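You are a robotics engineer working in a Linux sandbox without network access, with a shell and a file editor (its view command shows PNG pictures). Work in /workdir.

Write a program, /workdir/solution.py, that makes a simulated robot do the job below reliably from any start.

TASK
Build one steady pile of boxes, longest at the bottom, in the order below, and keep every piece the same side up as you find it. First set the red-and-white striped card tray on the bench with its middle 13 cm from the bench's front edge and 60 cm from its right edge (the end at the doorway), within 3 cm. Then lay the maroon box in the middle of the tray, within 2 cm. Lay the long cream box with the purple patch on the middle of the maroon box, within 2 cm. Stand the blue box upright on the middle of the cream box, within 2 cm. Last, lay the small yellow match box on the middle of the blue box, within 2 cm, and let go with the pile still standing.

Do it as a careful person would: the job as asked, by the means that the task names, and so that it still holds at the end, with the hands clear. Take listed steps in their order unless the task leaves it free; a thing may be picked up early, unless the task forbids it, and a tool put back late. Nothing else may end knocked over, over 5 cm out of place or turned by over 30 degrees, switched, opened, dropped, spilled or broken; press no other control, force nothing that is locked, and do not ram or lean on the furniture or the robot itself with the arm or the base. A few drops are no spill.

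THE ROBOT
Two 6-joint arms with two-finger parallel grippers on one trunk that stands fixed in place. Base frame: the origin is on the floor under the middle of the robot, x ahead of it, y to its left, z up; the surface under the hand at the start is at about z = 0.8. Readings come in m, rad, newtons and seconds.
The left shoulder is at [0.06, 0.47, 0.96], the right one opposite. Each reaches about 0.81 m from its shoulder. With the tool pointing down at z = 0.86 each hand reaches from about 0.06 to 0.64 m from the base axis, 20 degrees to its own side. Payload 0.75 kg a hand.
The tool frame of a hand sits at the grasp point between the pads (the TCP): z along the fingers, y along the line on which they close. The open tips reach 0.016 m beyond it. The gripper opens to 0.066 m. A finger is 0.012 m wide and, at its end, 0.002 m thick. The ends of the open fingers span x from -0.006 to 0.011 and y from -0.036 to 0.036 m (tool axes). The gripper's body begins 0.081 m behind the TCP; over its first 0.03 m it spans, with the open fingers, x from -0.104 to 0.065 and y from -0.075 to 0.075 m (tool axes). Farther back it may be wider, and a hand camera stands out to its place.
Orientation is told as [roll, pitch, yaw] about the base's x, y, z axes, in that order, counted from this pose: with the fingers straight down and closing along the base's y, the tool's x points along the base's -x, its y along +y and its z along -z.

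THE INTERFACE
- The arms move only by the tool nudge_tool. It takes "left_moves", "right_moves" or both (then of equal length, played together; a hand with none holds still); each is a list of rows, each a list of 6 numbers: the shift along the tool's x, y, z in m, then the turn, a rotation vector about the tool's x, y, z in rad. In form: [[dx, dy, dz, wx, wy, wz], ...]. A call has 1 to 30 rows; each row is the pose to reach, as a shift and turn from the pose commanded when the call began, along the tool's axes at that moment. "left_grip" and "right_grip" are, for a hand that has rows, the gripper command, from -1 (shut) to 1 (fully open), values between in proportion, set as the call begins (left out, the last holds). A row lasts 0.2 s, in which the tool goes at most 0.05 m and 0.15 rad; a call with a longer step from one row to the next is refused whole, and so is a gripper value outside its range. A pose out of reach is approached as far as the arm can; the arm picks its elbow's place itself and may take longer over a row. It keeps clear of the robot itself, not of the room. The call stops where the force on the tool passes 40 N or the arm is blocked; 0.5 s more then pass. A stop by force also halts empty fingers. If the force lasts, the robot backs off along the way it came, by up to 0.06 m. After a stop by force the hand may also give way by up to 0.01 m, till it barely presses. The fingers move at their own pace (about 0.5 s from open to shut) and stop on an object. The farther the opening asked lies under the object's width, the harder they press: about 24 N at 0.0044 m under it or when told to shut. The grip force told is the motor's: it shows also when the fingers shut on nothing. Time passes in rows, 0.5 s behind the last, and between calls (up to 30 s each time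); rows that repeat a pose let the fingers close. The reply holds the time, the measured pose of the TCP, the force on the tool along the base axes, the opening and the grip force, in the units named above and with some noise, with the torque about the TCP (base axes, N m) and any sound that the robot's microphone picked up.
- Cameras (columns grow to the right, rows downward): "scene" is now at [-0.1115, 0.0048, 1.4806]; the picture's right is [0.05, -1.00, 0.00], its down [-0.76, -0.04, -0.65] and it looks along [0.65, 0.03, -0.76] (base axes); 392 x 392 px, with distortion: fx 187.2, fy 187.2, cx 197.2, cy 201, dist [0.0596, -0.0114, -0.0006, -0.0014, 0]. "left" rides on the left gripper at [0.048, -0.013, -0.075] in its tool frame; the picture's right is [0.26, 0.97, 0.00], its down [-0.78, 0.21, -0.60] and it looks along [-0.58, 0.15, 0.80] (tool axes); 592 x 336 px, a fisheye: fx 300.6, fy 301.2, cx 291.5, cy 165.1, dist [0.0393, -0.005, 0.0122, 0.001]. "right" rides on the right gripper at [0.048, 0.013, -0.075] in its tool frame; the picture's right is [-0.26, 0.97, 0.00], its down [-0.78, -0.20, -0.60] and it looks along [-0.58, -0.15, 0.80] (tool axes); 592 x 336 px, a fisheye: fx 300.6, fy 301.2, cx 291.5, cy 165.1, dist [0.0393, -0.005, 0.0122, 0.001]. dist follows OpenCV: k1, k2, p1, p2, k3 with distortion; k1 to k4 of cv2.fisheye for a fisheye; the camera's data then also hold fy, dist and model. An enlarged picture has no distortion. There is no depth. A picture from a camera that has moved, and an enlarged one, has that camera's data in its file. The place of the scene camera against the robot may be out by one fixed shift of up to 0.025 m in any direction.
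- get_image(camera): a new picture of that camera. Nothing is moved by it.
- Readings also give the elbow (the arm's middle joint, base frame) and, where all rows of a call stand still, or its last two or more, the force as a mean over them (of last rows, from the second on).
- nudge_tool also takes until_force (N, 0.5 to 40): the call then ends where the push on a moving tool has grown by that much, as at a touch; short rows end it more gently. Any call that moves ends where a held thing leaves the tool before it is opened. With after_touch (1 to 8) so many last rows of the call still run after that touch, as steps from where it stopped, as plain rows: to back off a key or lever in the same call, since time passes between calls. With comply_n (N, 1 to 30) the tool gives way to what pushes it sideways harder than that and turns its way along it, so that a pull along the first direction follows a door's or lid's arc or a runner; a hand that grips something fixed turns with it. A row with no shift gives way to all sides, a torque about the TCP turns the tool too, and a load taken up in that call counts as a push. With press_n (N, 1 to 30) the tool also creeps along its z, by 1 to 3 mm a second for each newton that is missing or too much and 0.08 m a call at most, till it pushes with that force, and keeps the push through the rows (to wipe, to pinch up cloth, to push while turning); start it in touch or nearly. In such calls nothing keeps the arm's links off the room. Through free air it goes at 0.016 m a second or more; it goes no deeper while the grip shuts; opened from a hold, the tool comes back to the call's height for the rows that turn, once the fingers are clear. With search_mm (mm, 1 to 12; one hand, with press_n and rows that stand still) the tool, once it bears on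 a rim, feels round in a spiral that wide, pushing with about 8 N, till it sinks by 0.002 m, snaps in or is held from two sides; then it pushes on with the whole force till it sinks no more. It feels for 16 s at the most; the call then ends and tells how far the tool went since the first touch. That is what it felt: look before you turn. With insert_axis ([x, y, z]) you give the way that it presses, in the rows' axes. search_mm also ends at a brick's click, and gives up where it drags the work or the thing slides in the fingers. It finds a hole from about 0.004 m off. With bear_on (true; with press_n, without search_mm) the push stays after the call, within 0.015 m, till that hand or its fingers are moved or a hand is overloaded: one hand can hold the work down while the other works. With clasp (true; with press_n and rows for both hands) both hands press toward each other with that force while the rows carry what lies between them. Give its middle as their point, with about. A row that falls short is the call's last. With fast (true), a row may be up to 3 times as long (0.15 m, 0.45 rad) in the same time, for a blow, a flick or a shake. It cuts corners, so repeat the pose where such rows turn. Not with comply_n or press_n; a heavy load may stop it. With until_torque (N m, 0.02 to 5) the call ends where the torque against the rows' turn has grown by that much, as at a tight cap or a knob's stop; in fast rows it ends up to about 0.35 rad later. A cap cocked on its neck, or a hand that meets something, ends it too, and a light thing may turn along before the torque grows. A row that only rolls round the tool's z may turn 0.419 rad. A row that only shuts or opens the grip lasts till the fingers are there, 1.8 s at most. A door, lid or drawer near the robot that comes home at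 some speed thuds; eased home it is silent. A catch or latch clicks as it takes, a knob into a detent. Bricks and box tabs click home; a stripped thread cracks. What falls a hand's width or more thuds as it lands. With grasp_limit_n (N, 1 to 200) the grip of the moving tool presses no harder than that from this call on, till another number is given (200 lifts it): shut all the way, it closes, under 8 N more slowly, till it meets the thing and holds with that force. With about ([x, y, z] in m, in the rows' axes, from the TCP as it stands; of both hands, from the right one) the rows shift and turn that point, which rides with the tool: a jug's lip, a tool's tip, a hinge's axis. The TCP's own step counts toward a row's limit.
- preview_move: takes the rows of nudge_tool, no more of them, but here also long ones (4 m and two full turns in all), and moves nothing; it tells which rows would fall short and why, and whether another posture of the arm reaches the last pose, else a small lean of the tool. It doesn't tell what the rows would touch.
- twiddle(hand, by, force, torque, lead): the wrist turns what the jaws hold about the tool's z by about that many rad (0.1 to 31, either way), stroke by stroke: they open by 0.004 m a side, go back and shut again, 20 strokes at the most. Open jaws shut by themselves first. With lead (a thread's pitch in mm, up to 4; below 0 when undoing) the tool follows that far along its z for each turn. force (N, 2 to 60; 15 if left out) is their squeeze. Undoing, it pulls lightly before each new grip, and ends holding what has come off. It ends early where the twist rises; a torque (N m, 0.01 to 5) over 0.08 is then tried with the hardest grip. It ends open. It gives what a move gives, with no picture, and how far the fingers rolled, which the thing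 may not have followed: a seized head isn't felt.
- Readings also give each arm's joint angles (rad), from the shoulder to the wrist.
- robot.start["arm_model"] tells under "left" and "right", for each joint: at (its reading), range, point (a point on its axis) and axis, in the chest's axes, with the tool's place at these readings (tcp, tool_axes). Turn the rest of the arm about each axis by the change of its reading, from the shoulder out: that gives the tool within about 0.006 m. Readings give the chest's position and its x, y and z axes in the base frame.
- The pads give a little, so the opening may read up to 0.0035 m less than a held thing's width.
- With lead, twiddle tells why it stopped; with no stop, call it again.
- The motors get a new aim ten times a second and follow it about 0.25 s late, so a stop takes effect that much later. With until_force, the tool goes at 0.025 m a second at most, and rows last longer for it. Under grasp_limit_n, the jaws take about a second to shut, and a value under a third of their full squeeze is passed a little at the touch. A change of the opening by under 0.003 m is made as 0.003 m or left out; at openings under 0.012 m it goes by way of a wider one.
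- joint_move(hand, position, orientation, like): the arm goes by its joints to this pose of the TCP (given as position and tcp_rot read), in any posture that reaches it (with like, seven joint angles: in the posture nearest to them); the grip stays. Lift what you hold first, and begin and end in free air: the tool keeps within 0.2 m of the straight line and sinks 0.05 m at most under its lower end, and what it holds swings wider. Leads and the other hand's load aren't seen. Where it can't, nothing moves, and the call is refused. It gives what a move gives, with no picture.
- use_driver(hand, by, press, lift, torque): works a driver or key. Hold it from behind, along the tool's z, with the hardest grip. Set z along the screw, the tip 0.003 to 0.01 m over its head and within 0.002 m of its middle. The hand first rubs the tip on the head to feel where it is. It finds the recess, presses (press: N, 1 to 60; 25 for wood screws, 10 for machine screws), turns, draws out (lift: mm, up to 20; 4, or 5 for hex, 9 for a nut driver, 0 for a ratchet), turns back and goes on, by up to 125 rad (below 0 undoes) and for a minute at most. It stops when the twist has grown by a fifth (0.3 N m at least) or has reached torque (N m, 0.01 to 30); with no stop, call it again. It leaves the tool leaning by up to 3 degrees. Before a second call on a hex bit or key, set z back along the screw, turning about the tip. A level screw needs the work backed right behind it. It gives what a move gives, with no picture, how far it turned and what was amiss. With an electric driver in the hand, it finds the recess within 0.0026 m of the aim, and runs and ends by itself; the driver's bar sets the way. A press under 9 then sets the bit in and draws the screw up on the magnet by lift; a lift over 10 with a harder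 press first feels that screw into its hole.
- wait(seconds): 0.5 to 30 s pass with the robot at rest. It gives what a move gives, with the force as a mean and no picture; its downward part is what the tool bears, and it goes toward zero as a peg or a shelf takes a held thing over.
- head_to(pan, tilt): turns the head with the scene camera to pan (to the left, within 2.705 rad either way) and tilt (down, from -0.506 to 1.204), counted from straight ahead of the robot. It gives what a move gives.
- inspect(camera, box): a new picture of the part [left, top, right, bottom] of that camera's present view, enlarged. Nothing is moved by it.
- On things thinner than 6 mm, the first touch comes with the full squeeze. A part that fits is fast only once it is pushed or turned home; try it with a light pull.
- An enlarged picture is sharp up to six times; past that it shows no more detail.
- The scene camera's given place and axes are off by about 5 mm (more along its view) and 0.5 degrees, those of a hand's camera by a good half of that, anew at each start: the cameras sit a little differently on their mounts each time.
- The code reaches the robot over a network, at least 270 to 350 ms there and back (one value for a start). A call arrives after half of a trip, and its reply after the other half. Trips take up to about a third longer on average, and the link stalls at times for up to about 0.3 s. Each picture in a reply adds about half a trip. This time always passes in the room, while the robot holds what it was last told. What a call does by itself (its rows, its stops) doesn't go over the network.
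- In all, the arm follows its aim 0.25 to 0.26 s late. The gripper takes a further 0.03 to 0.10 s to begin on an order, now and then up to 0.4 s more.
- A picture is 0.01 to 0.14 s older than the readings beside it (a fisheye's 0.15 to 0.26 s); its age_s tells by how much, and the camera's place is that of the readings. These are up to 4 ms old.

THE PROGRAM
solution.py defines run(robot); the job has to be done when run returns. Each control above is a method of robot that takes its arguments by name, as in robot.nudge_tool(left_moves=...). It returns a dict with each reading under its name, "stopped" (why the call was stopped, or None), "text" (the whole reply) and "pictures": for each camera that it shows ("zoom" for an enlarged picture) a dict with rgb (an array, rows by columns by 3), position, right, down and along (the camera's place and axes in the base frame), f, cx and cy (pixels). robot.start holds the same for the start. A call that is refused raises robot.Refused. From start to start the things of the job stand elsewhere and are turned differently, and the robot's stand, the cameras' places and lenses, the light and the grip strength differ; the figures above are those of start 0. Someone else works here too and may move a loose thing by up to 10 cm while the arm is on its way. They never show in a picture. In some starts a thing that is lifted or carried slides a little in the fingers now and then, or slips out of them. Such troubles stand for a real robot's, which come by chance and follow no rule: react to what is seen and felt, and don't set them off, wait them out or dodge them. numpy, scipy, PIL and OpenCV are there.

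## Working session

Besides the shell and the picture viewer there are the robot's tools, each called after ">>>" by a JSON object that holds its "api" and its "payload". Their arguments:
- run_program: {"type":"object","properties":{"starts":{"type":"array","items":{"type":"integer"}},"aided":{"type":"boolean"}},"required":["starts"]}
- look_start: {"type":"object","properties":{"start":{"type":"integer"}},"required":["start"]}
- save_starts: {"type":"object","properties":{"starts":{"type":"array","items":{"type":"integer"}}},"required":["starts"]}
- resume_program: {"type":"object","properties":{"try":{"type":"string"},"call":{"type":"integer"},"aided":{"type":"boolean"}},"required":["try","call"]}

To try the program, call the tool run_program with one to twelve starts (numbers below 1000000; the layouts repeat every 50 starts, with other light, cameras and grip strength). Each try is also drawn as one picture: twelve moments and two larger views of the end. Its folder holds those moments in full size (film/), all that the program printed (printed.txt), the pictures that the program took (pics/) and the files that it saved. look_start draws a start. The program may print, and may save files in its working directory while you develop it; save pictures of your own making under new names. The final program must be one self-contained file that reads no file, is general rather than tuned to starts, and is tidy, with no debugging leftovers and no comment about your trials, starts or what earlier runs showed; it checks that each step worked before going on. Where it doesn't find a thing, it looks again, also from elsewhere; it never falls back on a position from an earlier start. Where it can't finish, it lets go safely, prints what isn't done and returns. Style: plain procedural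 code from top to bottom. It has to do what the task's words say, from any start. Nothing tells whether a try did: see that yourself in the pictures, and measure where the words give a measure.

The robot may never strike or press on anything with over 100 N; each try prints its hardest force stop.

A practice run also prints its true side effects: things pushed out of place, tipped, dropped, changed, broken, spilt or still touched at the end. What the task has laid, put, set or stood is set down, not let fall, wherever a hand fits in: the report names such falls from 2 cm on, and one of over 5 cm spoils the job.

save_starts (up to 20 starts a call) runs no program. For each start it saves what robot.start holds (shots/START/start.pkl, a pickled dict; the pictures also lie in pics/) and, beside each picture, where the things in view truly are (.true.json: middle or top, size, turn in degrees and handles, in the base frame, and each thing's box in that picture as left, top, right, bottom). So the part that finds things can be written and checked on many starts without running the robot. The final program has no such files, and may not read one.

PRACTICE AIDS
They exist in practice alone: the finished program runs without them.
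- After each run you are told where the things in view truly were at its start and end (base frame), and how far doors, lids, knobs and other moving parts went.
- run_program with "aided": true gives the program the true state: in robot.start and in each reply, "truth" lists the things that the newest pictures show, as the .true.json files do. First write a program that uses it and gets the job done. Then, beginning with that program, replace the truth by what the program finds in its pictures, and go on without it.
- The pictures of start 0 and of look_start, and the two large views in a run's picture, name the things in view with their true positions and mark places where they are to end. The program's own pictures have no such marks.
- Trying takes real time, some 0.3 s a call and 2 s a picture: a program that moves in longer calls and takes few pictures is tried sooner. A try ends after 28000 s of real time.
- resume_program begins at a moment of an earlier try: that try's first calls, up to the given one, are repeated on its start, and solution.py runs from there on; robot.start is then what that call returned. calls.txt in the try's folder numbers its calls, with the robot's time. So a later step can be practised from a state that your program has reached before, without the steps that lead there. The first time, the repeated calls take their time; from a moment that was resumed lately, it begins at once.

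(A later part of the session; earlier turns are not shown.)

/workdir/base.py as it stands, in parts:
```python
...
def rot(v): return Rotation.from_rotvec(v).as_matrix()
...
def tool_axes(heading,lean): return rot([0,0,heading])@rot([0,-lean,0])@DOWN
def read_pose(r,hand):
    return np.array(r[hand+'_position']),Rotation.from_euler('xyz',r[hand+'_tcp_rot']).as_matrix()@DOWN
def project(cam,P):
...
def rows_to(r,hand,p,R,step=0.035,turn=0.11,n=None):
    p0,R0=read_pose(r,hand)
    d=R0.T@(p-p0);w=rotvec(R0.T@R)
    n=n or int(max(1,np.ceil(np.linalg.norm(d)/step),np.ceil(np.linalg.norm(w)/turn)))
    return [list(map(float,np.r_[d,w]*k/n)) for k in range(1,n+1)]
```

>>> {"api": "run_program", "payload": {"starts": [0,2,4,5,6,9], "aided": true}}

```text
start 0: the program ran to its end; ended at 75 s after 63 calls; force stops 0; side effects: none; picture: runs/004_start0/film.png
truly, at the start (base frame, m): striped card tray middle [0.397, 0.333, 0.81], turned 0.0 degrees; bench front strip top [0.41, 0.03, 0.8], turned -90.0 degrees; maroon fuse box middle [0.45, -0.202, 0.82], turned -90.0 degrees; striped card tray top [0.397, 0.333, 0.802], turned 0.0 degrees; gasket shellac box middle [0.361, -0.189, 0.818], turned -90.0 degrees; blue spark plug box middle [0.42, 0.089, 0.844], turned 85.0 degrees; yellow match box middle [0.343, 0.064, 0.807], turned -18.0 degrees; black knurled idle screw middle [0.657, -0.18, 0.912], turned 168.0 degrees; teal solenoid coil middle [0.595, -0.252, 0.825], turned -125.0 degrees; thread tape spool middle [0.595, -0.14, 0.813], turned -80.0 degrees; hex key middle [0.575, -0.381, 0.807], turned -88.0 degrees; knurled coil nut middle [0.655, -0.31, 0.811], turned -90.0 degrees; green screwdriver middle [0.612, -0.466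, 0.817], turned -107.0 degrees; black-lidded gas reducer middle [0.733, -0.167, 0.857], turned 168.0 degrees
truly, at the end (base frame, m): striped card tray middle [0.397, 0.333, 0.81], turned 0.0 degrees; bench front strip top [0.41, 0.03, 0.8], turned -90.0 degrees; maroon fuse box middle [0.426, -0.154, 0.82], turned -91.0 degrees; striped card tray top [0.397, 0.333, 0.802], turned 0.0 degrees; gasket shellac box middle [0.361, -0.189, 0.818], turned -90.0 degrees; blue spark plug box middle [0.42, 0.089, 0.844], turned 85.0 degrees; yellow match box middle [0.343, 0.064, 0.807], turned -18.0 degrees; hex key middle [0.575, -0.381, 0.807], turned -88.0 degrees; green screwdriver middle [0.612, -0.466, 0.817], turned -107.0 degrees; cotton waste wad middle [0.622, 0.508, 0.82]; teal solenoid coil middle [0.595, -0.252, 0.825], turned -125.0 degrees
truly, parts that move: probe rod slides from -85 (shut) to 0 (open) mm: -0 at the start, -0 to -0 on the way, -0 at the end
right maroon fuse box [-0.0002  0.0012 -0.0062] [-0.002  0.004  0.003]
right maroon fuse box [0.0015 0.0004 0.0012] [ 0.    -0.007  0.001]
right gasket shellac box [-0.0006  0.001  -0.0013] [-0.002 -0.     0.005]
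right gasket shellac box [-0.0003 -0.0002 -0.0031] [-0.004  0.004  0.002]
right blue spark plug box [-0.      0.0016 -0.0003] [0.003 0.001 0.002]
right blue spark plug box [ 0.0005 -0.0003  0.0005] [-0.001  0.002 -0.001]
left striped card tray [-0.0003 -0.0008 -0.0034] [ 0.004  0.009 -0.002]
left striped card tray [ 0.0002 -0.0009 -0.0001] [-0.001 -0.003  0.002]
left blue spark plug box [-0.0001 -0.0008 -0.0001] [ 0.004  0.001 -0.001]
left blue spark plug box [ 0.0027 -0.0009 -0.0018] [-0.003  0.002 -0.002]
left yellow match box [-0.0018  0.0023 -0.0016] [0.003 0.004 0.   ]
left yellow match box [ 0.0027 -0.0013 -0.0014] [-0.003 -0.002 -0.002]

start 2: the program ran to its end; ended at 74 s after 63 calls; force stops 0; side effects: none; picture: runs/004_start2/film.png
truly, at the start (base frame, m): striped card tray middle [0.412, 0.384, 0.81], turned 0.0 degrees; bench front strip top [0.41, 0.03, 0.8], turned -90.0 degrees; maroon fuse box middle [0.508, -0.192, 0.82], turned -90.0 degrees; striped card tray top [0.412, 0.384, 0.802], turned 0.0 degrees; gasket shellac box middle [0.389, -0.223, 0.818], turned -90.0 degrees; blue spark plug box middle [0.442, 0.107, 0.844], turned 27.0 degrees; yellow match box middle [0.3, -0.011, 0.807], turned 95.0 degrees; teal solenoid coil middle [0.595, -0.252, 0.825], turned -125.0 degrees; black knurled idle screw middle [0.657, -0.18, 0.912], turned 168.0 degrees; thread tape spool middle [0.595, -0.14, 0.813], turned -80.0 degrees; hex key middle [0.575, -0.381, 0.807], turned -88.0 degrees; knurled coil nut middle [0.655, -0.31, 0.811], turned -90.0 degrees; green screwdriver middle [0.612, -0.466, 0.817], turned -107.0 degrees; black-lidded gas reducer middle [0.733, -0.167, 0.857], turned 168.0 degrees; 19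 mm spanner middle [0.705, -0.437, 0.809], turned -87.0 degrees
truly, at the end (base frame, m): striped card tray middle [0.412, 0.384, 0.81], turned 0.0 degrees; bench front strip top [0.41, 0.03, 0.8], turned -90.0 degrees; maroon fuse box middle [0.503, -0.133, 0.82], turned -90.0 degrees; striped card tray top [0.412, 0.384, 0.802], turned 0.0 degrees; gasket shellac box middle [0.389, -0.223, 0.818], turned -90.0 degrees; blue spark plug box middle [0.442, 0.107, 0.844], turned 27.0 degrees; yellow match box middle [0.3, -0.011, 0.807], turned 95.0 degrees; hex key middle [0.575, -0.381, 0.807], turned -88.0 degrees; green screwdriver middle [0.612, -0.466, 0.817], turned -107.0 degrees; teal solenoid coil middle [0.595, -0.252, 0.825], turned -125.0 degrees; cotton waste wad middle [0.622, 0.508, 0.82]
truly, parts that move: probe rod slides from -85 (shut) to 0 (open) mm: -0 at the start, -0 to -0 on the way, -0 at the end
right maroon fuse box [-0.0002  0.0011 -0.0011] [-0.001  0.002  0.007]
right maroon fuse box [-0.0012  0.     -0.0037] [-0.002  0.009 -0.001]
right gasket shellac box [-0.002  -0.0007 -0.0027] [-0.003  0.007 -0.003]
right gasket shellac box [ 0.0007  0.0012 -0.0011] [ 0.002 -0.003  0.002]
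right blue spark plug box [-0.0006 -0.0079  0.0069] [-0.002 -0.013  0.023]
right blue spark plug box [-0.0404 -0.0263  0.0628] [-0.009 -0.009  0.02 ]
left striped card tray [ 0.0006 -0.0002 -0.0016] [ 0.002 -0.003  0.002]
left striped card tray [ 0.0008 -0.0008 -0.0006] [ 0.002 -0.    -0.007]
left blue spark plug box [ 0.0003 -0.0019  0.0005] [-0.005 -0.    -0.007]
left blue spark plug box [ 0.0006  0.     -0.0013] [ 0.004 -0.001  0.009]
left yellow match box [-0.0022 -0.0015  0.0027] [-0.016 -0.001 -0.003]
left yellow match box [ 0.0007 -0.0009 -0.0004] [0.005 0.001 0.   ]

start 4: the program crashed; ended at 9 s after 8 calls; force stops 0; side effects: none; picture: runs/004_start4/film.png
truly, at the start (base frame, m): striped card tray middle [0.441, 0.345, 0.81], turned 0.0 degrees; bench front strip top [0.46, 0.08, 0.8], turned -90.0 degrees; maroon fuse box middle [0.463, -0.173, 0.82], turned -90.0 degrees; striped card tray top [0.441, 0.345, 0.802], turned 0.0 degrees; gasket shellac box middle [0.402, -0.22, 0.818], turned -90.0 degrees; blue spark plug box middle [0.441, 0.198, 0.844], turned -21.0 degrees; yellow match box middle [0.409, 0.011, 0.807], turned -65.0 degrees; thread tape spool middle [0.645, -0.09, 0.813], turned -80.0 degrees; teal solenoid coil middle [0.645, -0.202, 0.825], turned -125.0 degrees; black knurled idle screw middle [0.707, -0.13, 0.912], turned 168.0 degrees; hex key middle [0.625, -0.331, 0.807], turned -88.0 degrees; knurled coil nut middle [0.705, -0.26, 0.811], turned -90.0 degrees
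truly, at the end (base frame, m): striped card tray middle [0.441, 0.345, 0.81], turned 0.0 degrees; bench front strip top [0.46, 0.08, 0.8], turned -90.0 degrees; maroon fuse box middle [0.463, -0.173, 0.82], turned -90.0 degrees; striped card tray top [0.441, 0.345, 0.802], turned 0.0 degrees; gasket shellac box middle [0.402, -0.22, 0.818], turned -90.0 degrees; blue spark plug box middle [0.441, 0.198, 0.844], turned -21.0 degrees; yellow match box middle [0.409, 0.011, 0.807], turned -65.0 degrees; hex key middle [0.625, -0.331, 0.807], turned -88.0 degrees
Traceback (most recent call last):
  File "solution.py", line 63, in run
    zoom('corner',[0.38,-0.6,0.8],110)
    ~~~~^^^^^^^^^^^^^^^^^^^^^^^^^^^^^^
  File "solution.py", line 58, in zoom
    keep(name,robot.inspect(camera='scene',box=[int(u-size/2),int(v-size/2),int(u+size/2),int(v+size/2)]))
              ~~~~~~~~~~~~~^^^^^^^^^^^^^^^^^^^^^^^^^^^^^^^^^^^^^^^^^^^^^^^^^^^^^^^^^^^^^^^^^^^^^^^^^^^^^^
Refused: 396 is not a number from 0 to 392

start 5: the program ran to its end; ended at 76 s after 63 calls; force stops 0; side effects: none; picture: runs/004_start5/film.png
truly, at the start (base frame, m): striped card tray middle [0.429, 0.28, 0.81], turned 0.0 degrees; bench front strip top [0.41, -0.02, 0.8], turned -90.0 degrees; maroon fuse box middle [0.496, -0.228, 0.82], turned -90.0 degrees; striped card tray top [0.429, 0.28, 0.802], turned 0.0 degrees; gasket shellac box middle [0.376, -0.316, 0.818], turned -90.0 degrees; blue spark plug box middle [0.393, -0.048, 0.844], turned 89.0 degrees; yellow match box middle [0.307, -0.013, 0.807], turned -63.0 degrees; black knurled idle screw middle [0.657, -0.23, 0.912], turned 168.0 degrees; teal solenoid coil middle [0.595, -0.302, 0.825], turned -125.0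 degrees; hex key middle [0.575, -0.431, 0.807], turned -88.0 degrees; thread tape spool middle [0.595, -0.19, 0.813], turned -80.0 degrees; knurled coil nut middle [0.655, -0.36, 0.811], turned -90.0 degrees; green screwdriver middle [0.612, -0.516, 0.817], turned -107.0 degrees; black-lidded gas reducer middle [0.733, -0.217, 0.857], turned 168.0 degrees; 19 mm spanner middle [0.705, -0.487, 0.809], turned -87.0 degrees
truly, at the end (base frame, m): striped card tray middle [0.429, 0.28, 0.81], turned 0.0 degrees; bench front strip top [0.41, -0.02, 0.8], turned -90.0 degrees; maroon fuse box middle [0.496, -0.228, 0.82], turned -90.0 degrees; striped card tray top [0.429, 0.28, 0.802], turned 0.0 degrees; gasket shellac box middle [0.376, -0.316, 0.818], turned -90.0 degrees; blue spark plug box middle [0.393, -0.048, 0.844], turned 89.0 degrees; yellow match box middle [0.307, -0.013, 0.807], turned -63.0 degrees; hex key middle [0.575, -0.431, 0.807], turned -88.0 degrees; teal solenoid coil middle [0.595, -0.302, 0.825], turned -125.0 degrees; cotton waste wad middle [0.622, 0.458, 0.82]; green screwdriver middle [0.612, -0.516, 0.817], turned -107.0 degrees; black knurled idle screw middle [0.657, -0.23, 0.912], turned 168.0 degrees
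truly, parts that move: probe rod slides from -85 (shut) to 0 (open) mm: -0 at the start, -0 to -0 on the way, -0 at the end
right maroon fuse box [0.0003 0.0021 0.0003] [ 0.002 -0.003  0.007]
right maroon fuse box [ 0.     -0.0007 -0.0012] [0.    0.004 0.   ]
right gasket shellac box [-0.003  -0.0007 -0.003 ] [-0.004  0.005  0.002]
right gasket shellac box [ 0.001   0.0003 -0.0004] [-0.     0.002  0.   ]
right blue spark plug box [-0.0014  0.0006 -0.0005] [0.    0.003 0.   ]
right blue spark plug box [0.0018 0.001  0.0004] [ 0.    -0.005 -0.004]
left striped card tray [ 0.0012 -0.0011 -0.001 ] [0.002 0.002 0.002]
left striped card tray [ 0.0005  0.0009 -0.0012] [0.003 0.    0.   ]
left blue spark plug box [-0.0003 -0.001   0.0007] [-0.003  0.003 -0.003]
left blue spark plug box [ 0.0018 -0.0016 -0.0003] [-0.001 -0.008  0.007]
left yellow match box [-0.0009  0.0002  0.0043] [-0.011 -0.004  0.001]
left yellow match box [ 0.0018 -0.0005  0.0002] [0.005 0.005 0.001]

start 6: the program ran to its end; ended at 78 s after 63 calls; force stops 0; side effects: none; picture: runs/004_start6/film.png
truly, at the start (base frame, m): striped card tray middle [0.384, 0.372, 0.81], turned 0.0 degrees; bench front strip top [0.41, 0.03, 0.8], turned -90.0 degrees; maroon fuse box middle [0.511, -0.191, 0.82], turned -90.0 degrees; striped card tray top [0.384, 0.372, 0.802], turned 0.0 degrees; gasket shellac box middle [0.353, -0.242, 0.818], turned -90.0 degrees; blue spark plug box middle [0.499, 0.085, 0.844], turned 135.0 degrees; yellow match box middle [0.307, 0.049, 0.807], turned -118.0 degrees; thread tape spool middle [0.595, -0.14, 0.813], turned -80.0 degrees; black knurled idle screw middle [0.657, -0.181, 0.912], turned 168.0 degrees; teal solenoid coil middle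 [0.595, -0.252, 0.825], turned -125.0 degrees; hex key middle [0.575, -0.381, 0.807], turned -88.0 degrees; knurled coil nut middle [0.655, -0.31, 0.811], turned -90.0 degrees; black-lidded gas reducer middle [0.733, -0.168, 0.857], turned 168.0 degrees; floral cloth middle [0.718, 0.178, 0.804], its own corners [[0.534, 0.384, 0.801], [0.549, -0.03, 0.801], [0.893, -0.03, 0.801], [0.877, 0.394, 0.801]], 84% lying open
truly, at the end (base frame, m): striped card tray middle [0.384, 0.372, 0.81], turned 0.0 degrees; bench front strip top [0.41, 0.03, 0.8], turned -90.0 degrees; maroon fuse box middle [0.511, -0.191, 0.82], turned -90.0 degrees; striped card tray top [0.384, 0.372, 0.802], turned 0.0 degrees; gasket shellac box middle [0.353, -0.242, 0.818], turned -90.0 degrees; blue spark plug box middle [0.499, 0.085, 0.844], turned 135.0 degrees; yellow match box middle [0.307, 0.049, 0.807], turned -118.0 degrees; hex key middle [0.575, -0.381, 0.807], turned -88.0 degrees; green screwdriver middle [0.612, -0.466, 0.817], turned -107.0 degrees; teal solenoid coil middle [0.595, -0.252, 0.825], turned -125.0 degrees; cotton waste wad middle [0.622, 0.508, 0.82]
truly, parts that move: probe rod slides from -85 (shut) to 0 (open) mm: -0 at the start, -0 to -0 on the way, -0 at the end
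right maroon fuse box [-0.0001  0.0012 -0.0011] [-0.001  0.002  0.008]
right maroon fuse box [-0.0011  0.0008 -0.0029] [ 0.001 -0.003  0.001]
right gasket shellac box [-0.0001 -0.0009 -0.0013] [-0.006 -0.004  0.   ]
right gasket shellac box [ 0.0001  0.0012 -0.0012] [0.003 0.    0.   ]
right blue spark plug box [-0.0005 -0.     -0.0006] [-0.001  0.001 -0.003]
right blue spark plug box [-0.0341 -0.0316  0.0669] [ 0.005 -0.     0.001]
left striped card tray [ 0.0014 -0.0009 -0.002 ] [ 0.005 -0.004 -0.002]
left striped card tray [ 0.0007 -0.0002 -0.0003] [ 0.002  0.003 -0.003]
left blue spark plug box [ 0.0006 -0.0033 -0.0004] [-0.    -0.003 -0.004]
left blue spark plug box [ 0.0015  0.0006 -0.0002] [-0.002  0.001  0.003]
left yellow match box [-0.0022  0.0017 -0.0031] [ 0.009  0.005 -0.004]
left yellow match box [ 0.0008 -0.0015 -0.0001] [-0.001  0.001  0.003]

start 9: the program crashed; ended at 9 s after 8 calls; force stops 0; side effects: none; picture: runs/004_start9/film.png
truly, at the start (base frame, m): striped card tray middle [0.326, 0.317, 0.81], turned 0.0 degrees; bench front strip top [0.36, 0.03, 0.8], turned -90.0 degrees; maroon fuse box middle [0.464, -0.196, 0.82], turned -90.0 degrees; striped card tray top [0.326, 0.317, 0.802], turned 0.0 degrees; gasket shellac box middle [0.407, -0.193, 0.818], turned -90.0 degrees; blue spark plug box middle [0.429, 0.07, 0.844], turned -56.0 degrees; yellow match box middle [0.329, 0.01, 0.807], turned -168.0 degrees; black knurled idle screw middle [0.607, -0.18, 0.912], turned 168.0 degrees; thread tape spool middle [0.545, -0.14, 0.813], turned -80.0 degrees; teal solenoid coil middle [0.545, -0.252, 0.825], turned -125.0 degrees; hex key middle [0.525, -0.381, 0.807], turned -88.0 degrees; knurled coil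 nut middle [0.605, -0.31, 0.811], turned -90.0 degrees; black-lidded gas reducer middle [0.683, -0.167, 0.857], turned 168.0 degrees; green screwdriver middle [0.562, -0.466, 0.817], turned -107.0 degrees
truly, at the end (base frame, m): striped card tray middle [0.326, 0.317, 0.81], turned 0.0 degrees; bench front strip top [0.36, 0.03, 0.8], turned -90.0 degrees; maroon fuse box middle [0.464, -0.196, 0.82], turned -90.0 degrees; striped card tray top [0.326, 0.317, 0.802], turned 0.0 degrees; gasket shellac box middle [0.407, -0.193, 0.818], turned -90.0 degrees; blue spark plug box middle [0.429, 0.07, 0.844], turned -56.0 degrees; yellow match box middle [0.329, 0.01, 0.807], turned -168.0 degrees; hex key middle [0.525, -0.381, 0.807], turned -88.0 degrees; green screwdriver middle [0.562, -0.466, 0.817], turned -107.0 degrees; cotton waste wad middle [0.572, 0.508, 0.82]; teal solenoid coil middle [0.545, -0.252, 0.825], turned -125.0 degrees; black knurled idle screw middle [0.607, -0.18, 0.912], turned 168.0 degrees; knurled coil nut middle [0.605, -0.31, 0.811], turned -90.0 degrees
Traceback (most recent call last):
  File "solution.py", line 63, in run
    zoom('corner',[0.38,-0.6,0.8],110)
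    ~~~~^^^^^^^^^^^^^^^^^^^^^^^^^^^^^^
  File "solution.py", line 58, in zoom
    keep(name,robot.inspect(camera='scene',box=[int(u-size/2),int(v-size/2),int(u+size/2),int(v+size/2)]))
              ~~~~~~~~~~~~~^^^^^^^^^^^^^^^^^^^^^^^^^^^^^^^^^^^^^^^^^^^^^^^^^^^^^^^^^^^^^^^^^^^^^^^^^^^^^^
Refused: 393 is not a number from 0 to 392
```

```bash
cd /workdir; cat > ov.py <<'E'
from base import *
import sys,itertools
def corners(t):
    s=np.array(t['size'])/2;c=np.array(t['centre']);c[2]=np.mean(t['foot_top_z'])
    return np.array([c+rot([0,0,np.radians(t['yaw'])])@(s*k) for k in itertools.product((-1,1),repeat=3)])
EDG=[(i,j) for i in range(8) for j in range(i+1,8) if bin(i^j).count('1')==1]
NAMES=['striped card tray','maroon fuse box','gasket shellac box','blue spark plug box','yellow match box']
def draw(pic,truth,sc=1):
    im=cv2.resize(pic['rgb'],None,fx=sc,fy=sc,interpolation=cv2.INTER_CUBIC).copy()
    for t in truth:
        if t['name'] in NAMES and 'centre' in t:
            C=corners(t)
            for i,j in EDG:
                P=np.linspace(C[i],C[j],8)
                if ((P-pic['position'])@pic['along']<0.01).any(): continue
                uv=(project(pic,P)+0.5)*sc-0.5
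                cv2.polylines(im,[np.int32(uv*16)],False,(0,255,0),1,cv2.LINE_AA,4)
    return im
if __name__=='__main__':
    log,tr,_=pickle.load(open(sys.argv[1],'rb'))
    z=[draw(l['pic'],l['truth'])for l in log if l['name'][0] in 'zwc']
    h=[cv2.resize(draw(l['pic'],l['truth']),(522,296),interpolation=cv2.INTER_AREA) for l in log if l['name'][:4] in('left','righ')]
    cv2.imwrite('v/a.png',np.vstack([np.hstack(z[i:i+3]) for i in (0,3,6)])[...,::-1])
    cv2.imwrite('v/b.png',np.vstack([np.hstack(h[i:i+3]) for i in (0,3,6,9)])[...,::-1])
E
python3 ov.py runs/004_start5/log.pkl
```

```text
(no output)
```

View /workdir/v/a.png

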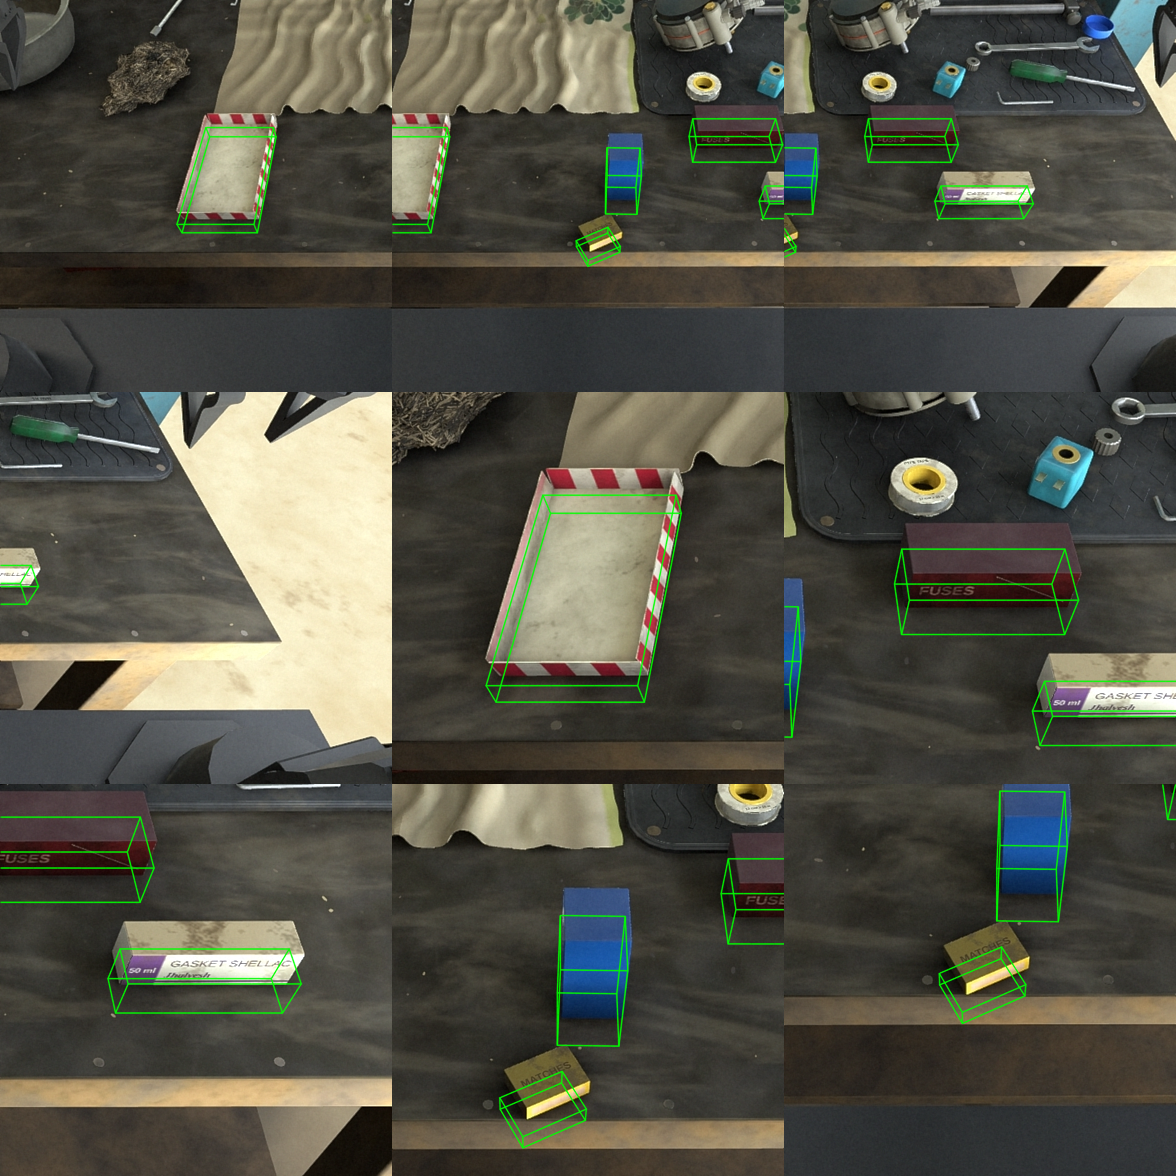

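View /workdir/v/b.png

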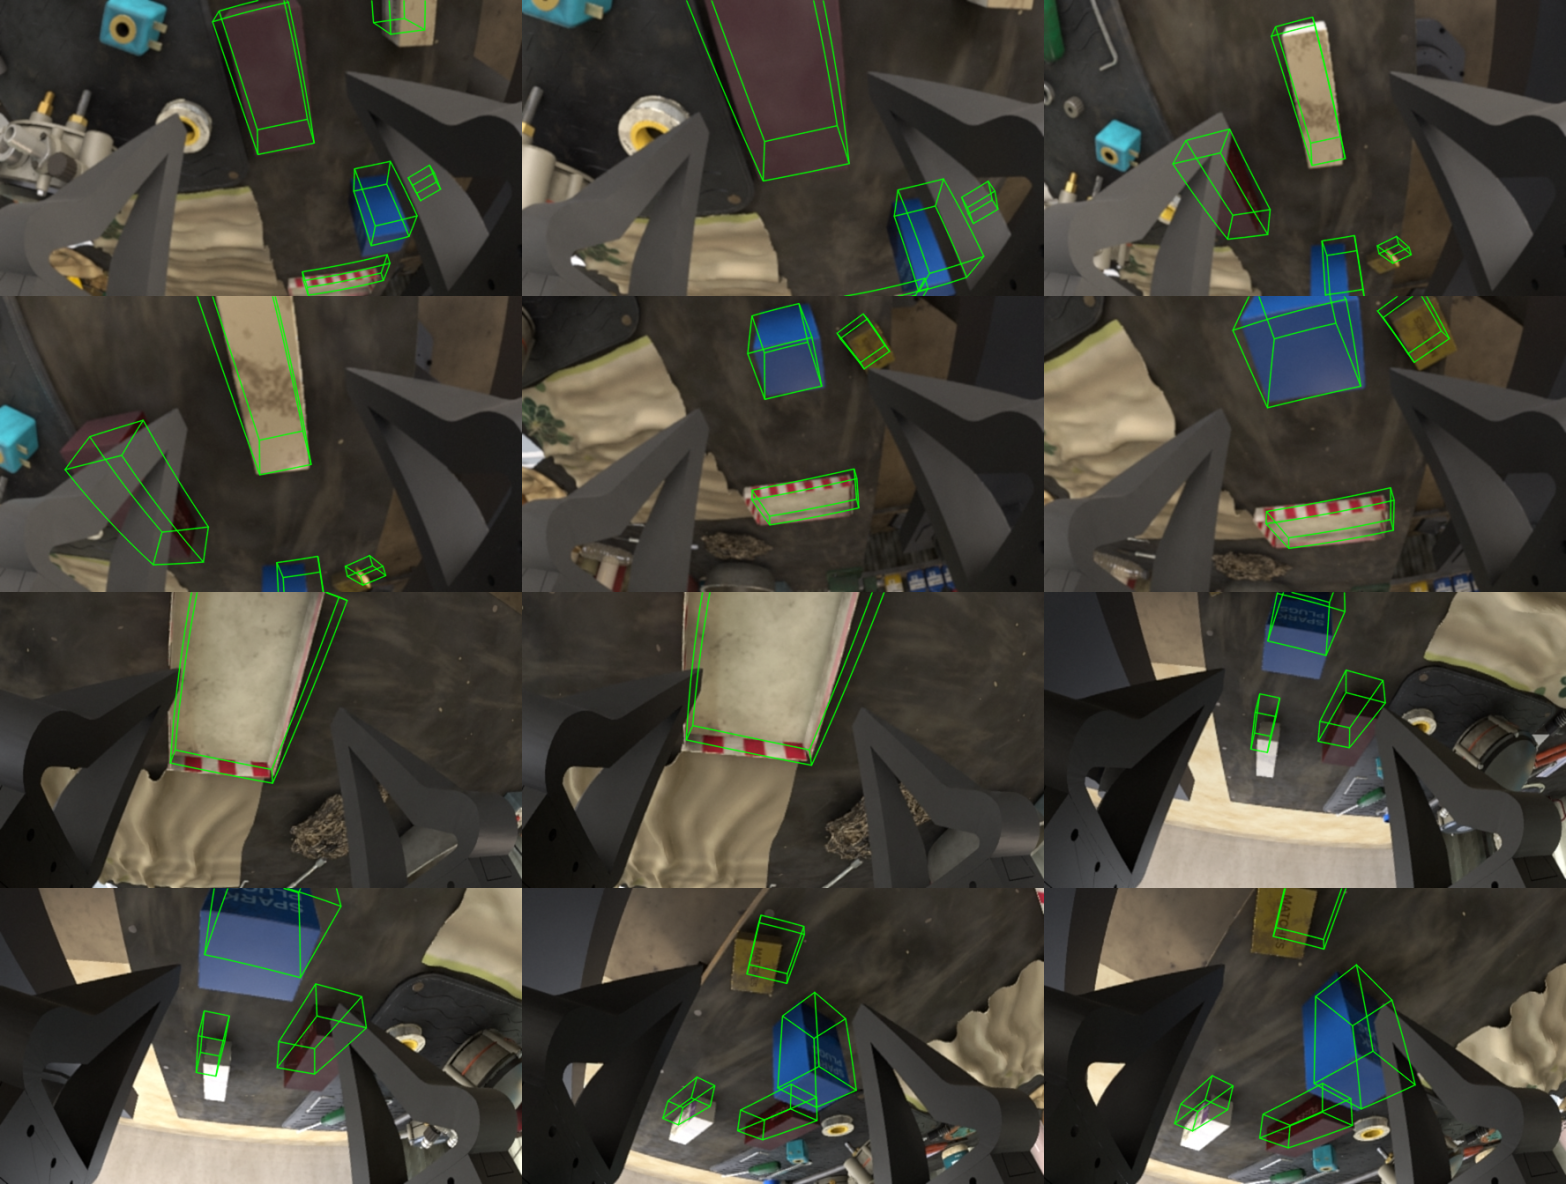

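```bash
cd /workdir; cat > fit0.py <<'E'
from base import *
import itertools
SIZE={'tray':(0.188,0.108,0.021),'maroon':(0.13,0.055,0.04),'cream':(0.124,0.032,0.036),'blue':(0.046,0.05,0.088),'yellow':(0.05,0.036,0.015)}
TN={'striped card tray':'tray','maroon fuse box':'maroon','gasket shellac box':'cream','blue spark plug box':'blue','yellow match box':'yellow'}
def things_of(truth):
    return {TN[t['name']]:dict(name=TN[t['name']],p=np.r_[t['centre'][:2],0.8+SIZE[TN[t['name']]][2]/2],R=rot([0,0,np.radians(t['yaw'])])) for t in truth if t['name'] in TN and 'centre' in t}
SG=np.array(list(itertools.product((-1,1),repeat=3)),float)
EDG=[(i,j) for i in range(8) for j in range(i+1,8) if bin(i^j).count('1')==1]
def hidden(P,eye,th,grow=0.0):
    h=np.array(SIZE[th['name']])/2+grow
    o=(eye-th['p'])@th['R'];d=(P-eye)@th['R']+1e-12
    a=(-h-o)/d;b=(h-o)/d
    t0=np.minimum(a,b).max(1);t1=np.maximum(a,b).min(1)
    return (t0<t1)&(t0<1-0.004/np.linalg.norm(d,axis=1))&(t1>0)
def samples(cam,th,others,gap=9):
    h=np.array(SIZE[th['name']])/2;eye=(cam['position']-th['p'])@th['R']
    out=[]
    for i,j in EDG:
        m=(SG[i]+SG[j])/2
        vis=[(eye[k]*m[k]-h[k])/np.linalg.norm(eye-m*h) for k in range(3) if m[k]]
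        if max(vis)<0.0: continue
        if min(vis)>0 and min(vis)<0.06: continue
        if th['name']=='tray' and m[2]!=1: continue
        a,b=SG[i]*h,SG[j]*h
        W=th['p']+np.array([a,b])@th['R'].T
        if ((W-cam['position'])@cam['along']).max()<0.01: continue
        uv=project(cam,W);n=int(np.clip(np.linalg.norm(uv[1]-uv[0])/gap,2,24))
        for s in (np.arange(n)+0.5)/n*0.9+0.05: out.append(np.r_[a+(b-a)*s,(b-a)/np.linalg.norm(b-a),min(vis)<0])
    if not out: return np.zeros((0,7))
    out=np.array(out);W=th['p']+out[:,:3]@th['R'].T
    uv=project(cam,W);H,Wd=cam['rgb'].shape[:2]
    ok=(uv[:,0]>5)&(uv[:,0]<Wd-6)&(uv[:,1]>5)&(uv[:,1]<H-6)&((W-cam['position'])@cam['along']>0.01)
    for o in others:
        if o is not th: ok&=~hidden(W,cam['position'],o,0.001)
    if 'mask' in cam:
        ok[ok]&=~cam['mask'][uv[ok,1].astype(int),uv[ok,0].astype(int)]
    return out[ok]
def feat(cam):
    if 'F' not in cam:
        f=np.log(cam['rgb'].astype(np.float32)+12);m=f.mean(2,keepdims=True)
        cam['F']=cv2.GaussianBlur(m+2*(f-m),(0,0),0.8)
    return cam['F']
def moved(cam,w,t,pivot):
    R=rot(w);c=dict(cam);c['position']=pivot+R@(cam['position']-pivot)+t
    for k in('right','down','along'): c[k]=R@cam[k]
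    return c
def measure(cam,th,S,reach):
    W=th['p']+S[:,:3]@th['R'].T;uv=project(cam,W)
    t=project(cam,W+1e-4*S[:,3:6]@th['R'].T)-uv;t/=np.linalg.norm(t,axis=1)[:,None]
    n=np.c_[-t[:,1],t[:,0]]
    ds=np.arange(-reach-1.5,reach+1.6,0.5);ts=np.arange(-4,4.1,2)
    G=(uv[:,None,None]+n[:,None,None]*ds[None,:,None,None]+t[:,None,None]*ts[None,None,:,None]).astype(np.float32)
    pr=cv2.remap(feat(cam),G.reshape(len(S),-1,2),None,cv2.INTER_LINEAR,borderMode=cv2.BORDER_REPLICATE).reshape(len(S),len(ds),len(ts),3).mean(2)
    g=np.linalg.norm(pr[:,4:]-pr[:,:-4],axis=2)/2;ds=ds[2:-2]
    pk=(g[:,1:-1]>=g[:,:-2])&(g[:,1:-1]>g[:,2:])
    sc=pk*np.sqrt(g[:,1:-1])*np.exp(-0.5*(ds[1:-1]/(0.7*reach))**2)
    k=sc.argmax(1)+1;i=np.arange(len(S))
    a,b,c=g[i,k-1],g[i,k],g[i,k+1]
    d=ds[k]+0.25*(a-c)/np.minimum(a-2*b+c,-1e-9)
    w=np.clip((b-0.02)/0.06,0,1)*(sc.max(1)>0)
    grad=np.stack([((project(cam,W+1e-5*e)-uv)*n).sum(1)/1e-5 for e in np.eye(3)],1)
    return W,uv,n,np.where(w>0,d,0),w,grad
def fit_cam(cams,things,pivot,sig,reaches=(10,7,5,4,3,3,2,2),x0=None):
    x=np.zeros(6) if x0 is None else x0.copy()
    for c in cams: feat(c)
    for reach in reaches:
        J=[];D=[];Wt=[]
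        for c0 in cams:
            c=moved(c0,x[3:],x[:3],pivot)
            for th in things.values():
                S=samples(c,th,things.values())
                if not len(S): continue
                W,uv,n,d,w,g=measure(c,th,S,reach)
                J.append(-np.c_[g,np.cross(W-pivot-x[:3],g)]);D.append(d);Wt.append(w)
        J=np.vstack(J);D=np.concatenate(D);Wt=np.concatenate(Wt);dx=np.zeros(6)
        for it in range(8):
            r=D-J@dx;w=Wt/(1+(r/max(0.7,reach*0.6**it))**2)**2/1.5**2
            H=J.T@(J*w[:,None])+np.diag(1/sig**2)
            dx=np.linalg.solve(H,J.T@(w*D)-x/sig**2)
        x=x+dx
    return x,np.mean((np.abs(r)<1.2)*(Wt>0.3)),len(r),np.sqrt(np.diag(np.linalg.inv(H)))
def tensor(cam,blur):
    F=feat(cam);gx=cv2.Sobel(F,-1,1,0)/8;gy=cv2.Sobel(F,-1,0,1)/8
    J=np.stack([(gx*gx).sum(2),(gx*gy).sum(2),(gy*gy).sum(2)],2)
    m=J[...,0]+J[...,2]
    return cv2.GaussianBlur(J/(m+0.06**2)[...,None],(0,0),blur)
def search(cams,things,pivot,X,blur=2.5):
    tot=np.zeros(len(X))
    for cam in cams:
        T=tensor(cam,blur);H,Wd=T.shape[:2]
        for th in things.values():
            S=samples(cam,th,things.values(),14)
            if not len(S): continue
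            W,uv,n,_,_,_=measure(cam,th,S,2)
            Rs=Rotation.from_rotvec(X[:,3:]).as_matrix()
            Q=np.einsum('kij,kni->knj',Rs,W[None]-pivot-X[:,None,:3])+pivot
            q=np.round(project(cam,Q.reshape(-1,3))).astype(int).reshape(len(X),-1,2)
            t=T[q[...,1].clip(0,H-1),q[...,0].clip(0,Wd-1)]
            tot+=((n[:,0]**2-n[:,1]**2)*(t[...,0]-t[...,2])+4*n[:,0]*n[:,1]*t[...,1]).sum(1)
    return X[np.argsort(-tot)]
def draw(cam,things,sc=1):
    im=cv2.resize(cam['rgb'],None,fx=sc,fy=sc,interpolation=cv2.INTER_CUBIC).copy()
    for th in things.values():
        S=samples(cam,th,things.values())
        if len(S):
            for u in project(cam,th['p']+S[:,:3]@th['R'].T): cv2.circle(im,tuple(np.int32(((u+.5)*sc-.5)*16)),14,(0,255,0),-1,cv2.LINE_AA,4)
    return im
E
cat > t1.py <<'E'
from fit0 import *
import sys
np.set_printoptions(precision=1,suppress=True,linewidth=150)
rng=np.random.default_rng(0)
for s in (0,2,5,6):
    log,tr,_=pickle.load(open(f'runs/004_start{s}/log.pkl','rb'))
    th=things_of(tr)
    cams=[l['pic'] for l in log if l['name'][:2] in('z ','wi')]
    pv=cams[0]['position']
    X=np.array([np.r_[a*cams[0]['right']+b*cams[0]['down'],0,0,0] for a in np.arange(-.035,.036,.002) for b in np.arange(-.035,.036,.002)])
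    x0=search(cams,th,pv,X)[0]
    x,q,n,sd=fit_cam(cams,th,pv,np.r_[[.02]*3,[.01]*3],x0=x0)
    print(s,'scene',x[:3]*1000,np.degrees(x[3:])*10,round(q,2),n,sd[:3]*1000)
    ims=[]
    for l in log:
        hand=l['name'].split()[0]
        if hand not in('left','right'): continue
        th={**things_of(tr),**things_of(l['truth'])}
        p,R=read_pose(l['read'],hand);cam=l['pic']
        X=np.c_[rng.normal(0,0.003,(12000,3)),rng.normal(0,0.055,(12000,3))]
        best=max((fit_cam([cam],th,p,np.r_[[.005]*3,[.06]*3],x0=x0) for x0 in search([cam],th,p,X)[:4]),key=lambda b:b[1]*b[2])
        x,q,n,sd=best
        print('  %-27s'%l['name'],'dp',x[:3]*1000,'w',np.degrees(x[3:]),'w_tool',np.degrees(R.T@x[3:]),round(q,2),n,'sd',sd[:3]*1000)
        ims.append(cv2.resize(draw(moved(cam,x[3:],x[:3],p),th),(522,296),interpolation=cv2.INTER_AREA))
    cv2.imwrite(f'v/b{s}.png',np.vstack([np.hstack(ims[i:i+3]) for i in (0,3,6,9)])[...,::-1])
E
time python3 t1.py
```

```text
0 scene [ 10.4  13.6 -11.9] [-1.9  2.4 -1.3] 0.9 904 [1.7 1.2 1.4]
  right maroon fuse box 0     dp [-0.1 -3.5  0.8] w [-3.3  0.6  5.5] w_tool [-0.6  3.3 -5.5] 0.8 162 sd [0.9 0.6 0.7]
  right maroon fuse box 1     dp [ 0.6 -4.9  0.8] w [-3.3  0.2  5.9] w_tool [-0.2  3.3 -5.9] 0.7 189 sd [0.4 0.2 0.6]
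  right gasket shellac box 0  dp [ 1.8 -4.8  0.4] w [-3.4  0.4  5.8] w_tool [-0.4  3.4 -5.8] 0.89 154 sd [1.  0.6 1.1]
  right gasket shellac box 1  dp [ 1.6 -4.9  0.5] w [-3.3  0.2  6.2] w_tool [-0.2  3.4 -6.2] 0.87 182 sd [0.3 0.3 0.4]
  right blue spark plug box 0 dp [ 1.7 -1.4 -6.3] w [-3.8 -2.   5.2] w_tool [-0.5  3.6 -5.7] 0.92 64 sd [1.2 0.9 1.7]
  right blue spark plug box 1 dp [-0.3 -4.  -6.7] w [-3.8 -2.2  5. ] w_tool [-0.2  3.7 -5.6] 0.91 91 sd [0.3 0.3 0.4]
  left striped card tray 0    dp [ 2.3 -4.  -0.4] w [ 0.3 -0.9 -1.7] w_tool [-0.3 -0.9  1.7] 0.92 78 sd [1.4 0.8 0.8]
  left striped card tray 1    dp [-0.7 -4.7 -0.5] w [ 0.6 -1.2 -1.8] w_tool [-0.6 -1.2  1.8] 0.97 58 sd [2.2 0.6 0.6]
  left blue spark plug box 0  dp [ 2.4 -1.3  0.4] w [-1.  -0.8 -1.9] w_tool [ 1.2 -0.9  1.8] 0.94 133 sd [1.  0.5 0.5]
  left blue spark plug box 1  dp [ 0.1 -2.1  0.5] w [-0.8 -1.2 -1.8] w_tool [ 0.9 -1.2  1.7] 0.86 93 sd [0.3 0.2 0.4]
  left yellow match box 0     dp [ 0.9 -2.1  1.8] w [-1.2 -0.7 -2.1] w_tool [ 1. -1.  2.] 0.58 188 sd [0.7 0.4 0.9]
  left yellow match box 1     dp [ 1.5 -1.7  0.4] w [-1.3 -0.7 -2.1] w_tool [ 1.1 -1.1  2. ] 0.54 183 sd [0.5 0.3 0.4]
2 scene [ 7.  11.9 -5. ] [-5.   2.3  1.8] 0.94 775 [1.3 1.2 1.3]
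  right maroon fuse box 0     dp [ 0.4 -4.2  2.4] w [ 1.  -0.   2.7] w_tool [-0.4 -1.  -2.7] 0.84 150 sd [0.9 0.7 0.8]
  right maroon fuse box 1     dp [ 0.3 -5.3  2.6] w [ 0.8 -0.1  2.9] w_tool [-0.3 -0.7 -2.9] 0.77 170 sd [0.3 0.3 0.4]
  right gasket shellac box 0  dp [ 0.3 -4.5  1. ] w [1.4 0.6 2.7] w_tool [-0.6 -1.4 -2.7] 0.84 142 sd [0.7 0.9 1.6]
  right gasket shellac box 1  dp [ 0.5 -4.8  1.5] w [1.  0.8 2.4] w_tool [-0.8 -1.  -2.4] 0.71 157 sd [0.2 0.5 0.6]
  right blue spark plug box 0 dp [-1.8 -2.4  0.9] w [-1.   1.1  2.7] w_tool [-1.   1.4 -2.6] 1.0 74 sd [1.3 0.7 0.9]
  right blue spark plug box 1 dp [-1.9 -2.5  0.9] w [-0.9  1.2  2.7] w_tool [-1.1  1.5 -2.5] 0.99 88 sd [0.8 0.5 0.7]
  left striped card tray 0    dp [-0.9 -0.   1.3] w [1.  1.2 1.2] w_tool [-1.   1.2 -1.2] 0.98 63 sd [2.6 0.7 0.8]
  left striped card tray 1    dp [-2.2 -0.5  1.5] w [1.1 1.3 1.2] w_tool [-1.1  1.4 -1.2] 0.94 50 sd [2.3 1.8 0.7]
  left blue spark plug box 0  dp [3.  4.7 1.7] w [0.9 0.8 1.2] w_tool [ 0.2  1.1 -1.3] 0.83 118 sd [1.  0.6 1.2]
  left blue spark plug box 1  dp [2.1 4.9 2. ] w [0.9 0.6 1.2] w_tool [-0.   1.1 -1.2] 0.83 144 sd [0.3 0.2 0.5]
  left yellow match box 0     dp [3.2 4.2 2.3] w [1.3 0.2 1.1] w_tool [-0.2  1.3 -1.1] 0.77 147 sd [0.8 0.6 0.5]
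  left yellow match box 1     dp [2.8 3.7 0.5] w [ 1.2 -0.4  1.3] w_tool [-0.7  1.2 -1.2] 0.65 123 sd [0.8 0.7 1.2]
5 scene [-14.    9.4 -15.7] [-3.5 -0.3 -3.6] 0.89 785 [1.1 1.  1.1]
  right maroon fuse box 0     dp [ 2.1  0.9 -1.4] w [-1.3 -2.   4.2] w_tool [ 1.8  1.3 -4.3] 0.83 144 sd [1.1 0.4 1. ]
  right maroon fuse box 1     dp [ 1.3  1.8 -1.4] w [-1.  -2.8  4.5] w_tool [ 2.5  1.  -4.7] 0.66 122 sd [0.4 0.5 0.5]
  right gasket shellac box 0  dp [ 2.6  0.1 -2.5] w [-1.1 -2.   4.8] w_tool [ 2.   1.2 -4.8] 0.75 142 sd [0.9 0.8 1.7]
  right gasket shellac box 1  dp [ 2.2  0.1 -3.1] w [-0.4 -2.5  5.2] w_tool [ 2.5  0.5 -5.2] 0.7 154 sd [0.2 0.5 0.8]
  right blue spark plug box 0 dp [ 2.2  4.6 -3.2] w [-0.9 -2.6  3.9] w_tool [ 1.9  0.9 -4.3] 0.96 95 sd [0.9 0.5 1.1]
  right blue spark plug box 1 dp [ 1.1  3.6 -2.7] w [-0.9 -2.7  4. ] w_tool [ 2.   0.8 -4.4] 0.93 112 sd [0.3 0.2 0.4]
  left striped card tray 0    dp [2.1 2.8 1.4] w [ 4.4  0.6 -4.9] w_tool [-4.4  0.6  4.9] 0.83 59 sd [2.7 2.7 0.9]
  left striped card tray 1    dp [-0.6  4.8  2. ] w [ 2.7  1.3 -4.9] w_tool [-2.7  1.2  4.9] 0.84 50 sd [2.4 1.9 0.6]
  left blue spark plug box 0  dp [ 2.1  9.4 -6.3] w [ 4.9 -2.1 -4. ] w_tool [-0.2  5.   4.4] 0.96 89 sd [0.9 0.9 1.6]
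  left blue spark plug box 1  dp [ 1.4  9.9 -5.8] w [ 4.8 -2.1 -4.3] w_tool [-0.2  4.8  4.8] 0.88 119 sd [0.3 0.3 0.5]
  left yellow match box 0     dp [ 4.5 10.3  0.8] w [ 4.7 -2.  -4.4] w_tool [-3.   3.3  5.1] 0.94 139 sd [0.7 0.5 0.9]
  left yellow match box 1     dp [ 3.6 10.   1. ] w [ 4.5 -2.1 -4.2] w_tool [-3.1  3.1  4.8] 0.87 156 sd [0.5 0.4 0.6]
6 scene [ -2.7  16.6 -13.1] [-7.   0.8  0.1] 0.91 704 [1.4 1.5 1.4]
  right maroon fuse box 0     dp [ 0.5  2.5 -0.6] w [-0.2  0.1 -0.5] w_tool [-0.   0.2  0.5] 0.83 138 sd [0.7 0.7 0.7]
  right maroon fuse box 1     dp [ 0.6  2.1 -0.9] w [-0.2  0.1 -0.6] w_tool [0.  0.2 0.6] 0.88 126 sd [0.2 0.4 0.3]
  right gasket shellac box 0  dp [ 0.2  1.4 -2. ] w [-0.1  0.1 -0.6] w_tool [-0.1  0.1  0.6] 0.73 143 sd [0.7 0.6 1.3]
  right gasket shellac box 1  dp [ 0.6  0.6 -2.8] w [ 0.1 -0.2 -0.6] w_tool [ 0.2 -0.1  0.6] 0.61 153 sd [0.2 0.6 0.8]
  right blue spark plug box 0 dp [3.1 0.7 0.8] w [-0.6  0.4  0.2] w_tool [ 0.1  0.7 -0.2] 0.98 44 sd [2.3 1.1 2.3]
  right blue spark plug box 1 dp [2.4 0.9 0.7] w [-0.7  0.4  0.1] w_tool [ 0.1  0.8 -0.2] 1.0 49 sd [1.7 0.8 1.9]
  left striped card tray 0    dp [-1.8 -4.   2.8] w [-1.  -2.6  1.6] w_tool [ 1.  -2.6 -1.6] 0.88 66 sd [2.6 1.2 0.9]
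  left striped card tray 1    dp [-2.3 -2.8  3.3] w [-1.  -2.4  1.6] w_tool [ 1.  -2.4 -1.6] 0.94 51 sd [2.6 1.9 0.7]
  left blue spark plug box 0  dp [-1.4 -2.   5.2] w [-2.5 -2.   1.1] w_tool [-0.  -3.2 -1.2] 0.64 90 sd [1.6 0.7 1.9]
  left blue spark plug box 1  dp [-3.2 -0.5  6.3] w [-2.6 -2.5  1.1] w_tool [-0.2 -3.6 -1.1] 0.54 78 sd [1.  0.5 0.7]
  left yellow match box 0     dp [-1.7 -8.4  1.9] w [-2.6 -2.1  1.4] w_tool [-3.1 -1.3 -1.4] 0.81 128 sd [0.9 0.4 0.6]
  left yellow match box 1     dp [-2.  -7.9  0.5] w [-2.9 -1.6  1.5] w_tool [-2.8 -1.8 -1.4] 0.64 98 sd [0.8 0.6 1.6]
real	0m26.447s
user	0m29.983s
sys	0m1.009s
```

```bash
cd /workdir; cat > exp2.py <<'E'
def run(robot):
    log=[];st={'r':robot.start};tr=[]
    T={t['name']:t for t in robot.start['truth'] if 'centre' in t}
    def go(hand,p,R,**kw):
        rows=rows_to(st['r'],hand,np.array(p),R)
        st['r']=robot.nudge_tool(**{hand+'_moves':rows},**kw)
    def keep(name,r):
        log.append(dict(name=name,pic=list(r['pictures'].values())[0],truth=r.get('truth'),read={k:v for k,v in st['r'].items() if k not in('pictures','text','truth')}))
    def zoom(name,P,size):
        u,v=np.clip(project(scene,np.array(P))[0],size/2,392-size/2)
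        keep(name,robot.inspect(camera='scene',box=[int(u-size/2),int(v-size/2),int(u+size/2),int(v+size/2)]))
    go('left',[0.30,0.42,1.10],tool_axes(0,0));go('right',[0.30,-0.42,1.10],tool_axes(0,0))
    robot.head_to(pan=0.0,tilt=0.95)
    r=robot.get_image(camera='scene');keep('scene',r);scene=r['pictures']['scene']
    for y in (0.33,0,-0.33): zoom('wide',[0.4,y,0.8],130)
    for k,(h,l,g) in enumerate(((0,0,1),(-1.57,0,1),(-1.57,0.9,1),(0,-0.7,1),(-0.8,0.3,0),(0,0,-1))):
        p=[0.40,0.20,0.97]
        go('left',p,tool_axes(h,l),left_grip=g);go('left',p,tool_axes(h,l))
        zoom('hand%d'%k,np.array(p)-0.06*tool_axes(h,l)[:,2],95)
        keep('left own%d'%k,robot.get_image(camera='left'))
    go('left',[0.30,0.42,1.10],tool_axes(0,0),left_grip=1)
    p=np.array([0.41,-0.05,0.96]);R=tool_axes(1.57,0.35)
    go('right',p,R);go('right',p,R)
    for g in (1,0.5,0,-0.5,-1,1):
        st['r']=robot.nudge_tool(right_moves=[[0]*6]*3,right_grip=g)
        keep('right g%s'%g,robot.get_image(camera='right'))
    def step(d,n=1,hold=0):
        R0=read_pose(st['r'],'right')[1];p0=read_pose(st['r'],'right')[0]
        rows=[list(np.r_[R0.T@np.array(d)*k/n,0,0,0]) for k in range(1,n+1)]
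        st['r']=robot.nudge_tool(right_moves=rows+rows[-1:]*hold)
        tr.append((d,read_pose(st['r'],'right')[0]-p0,st['r']['right_wrist_force'],st['r']['clock'],st['r']['right_joint angles']))
    for ax in range(3):
        e=np.eye(3)[ax]
        for a in (0.02,0,0,0.002,0.002,-0.002,-0.002,-0.002,-0.002,-0.002,0,0,-0.02,0,0.005,0,0): step(e*a)
    pickle.dump((log,robot.start['truth'],robot.start['arm_model'],tr),open('log.pkl','wb'))
E
cat base.py exp2.py > solution.py
```

```text
(no output)
```

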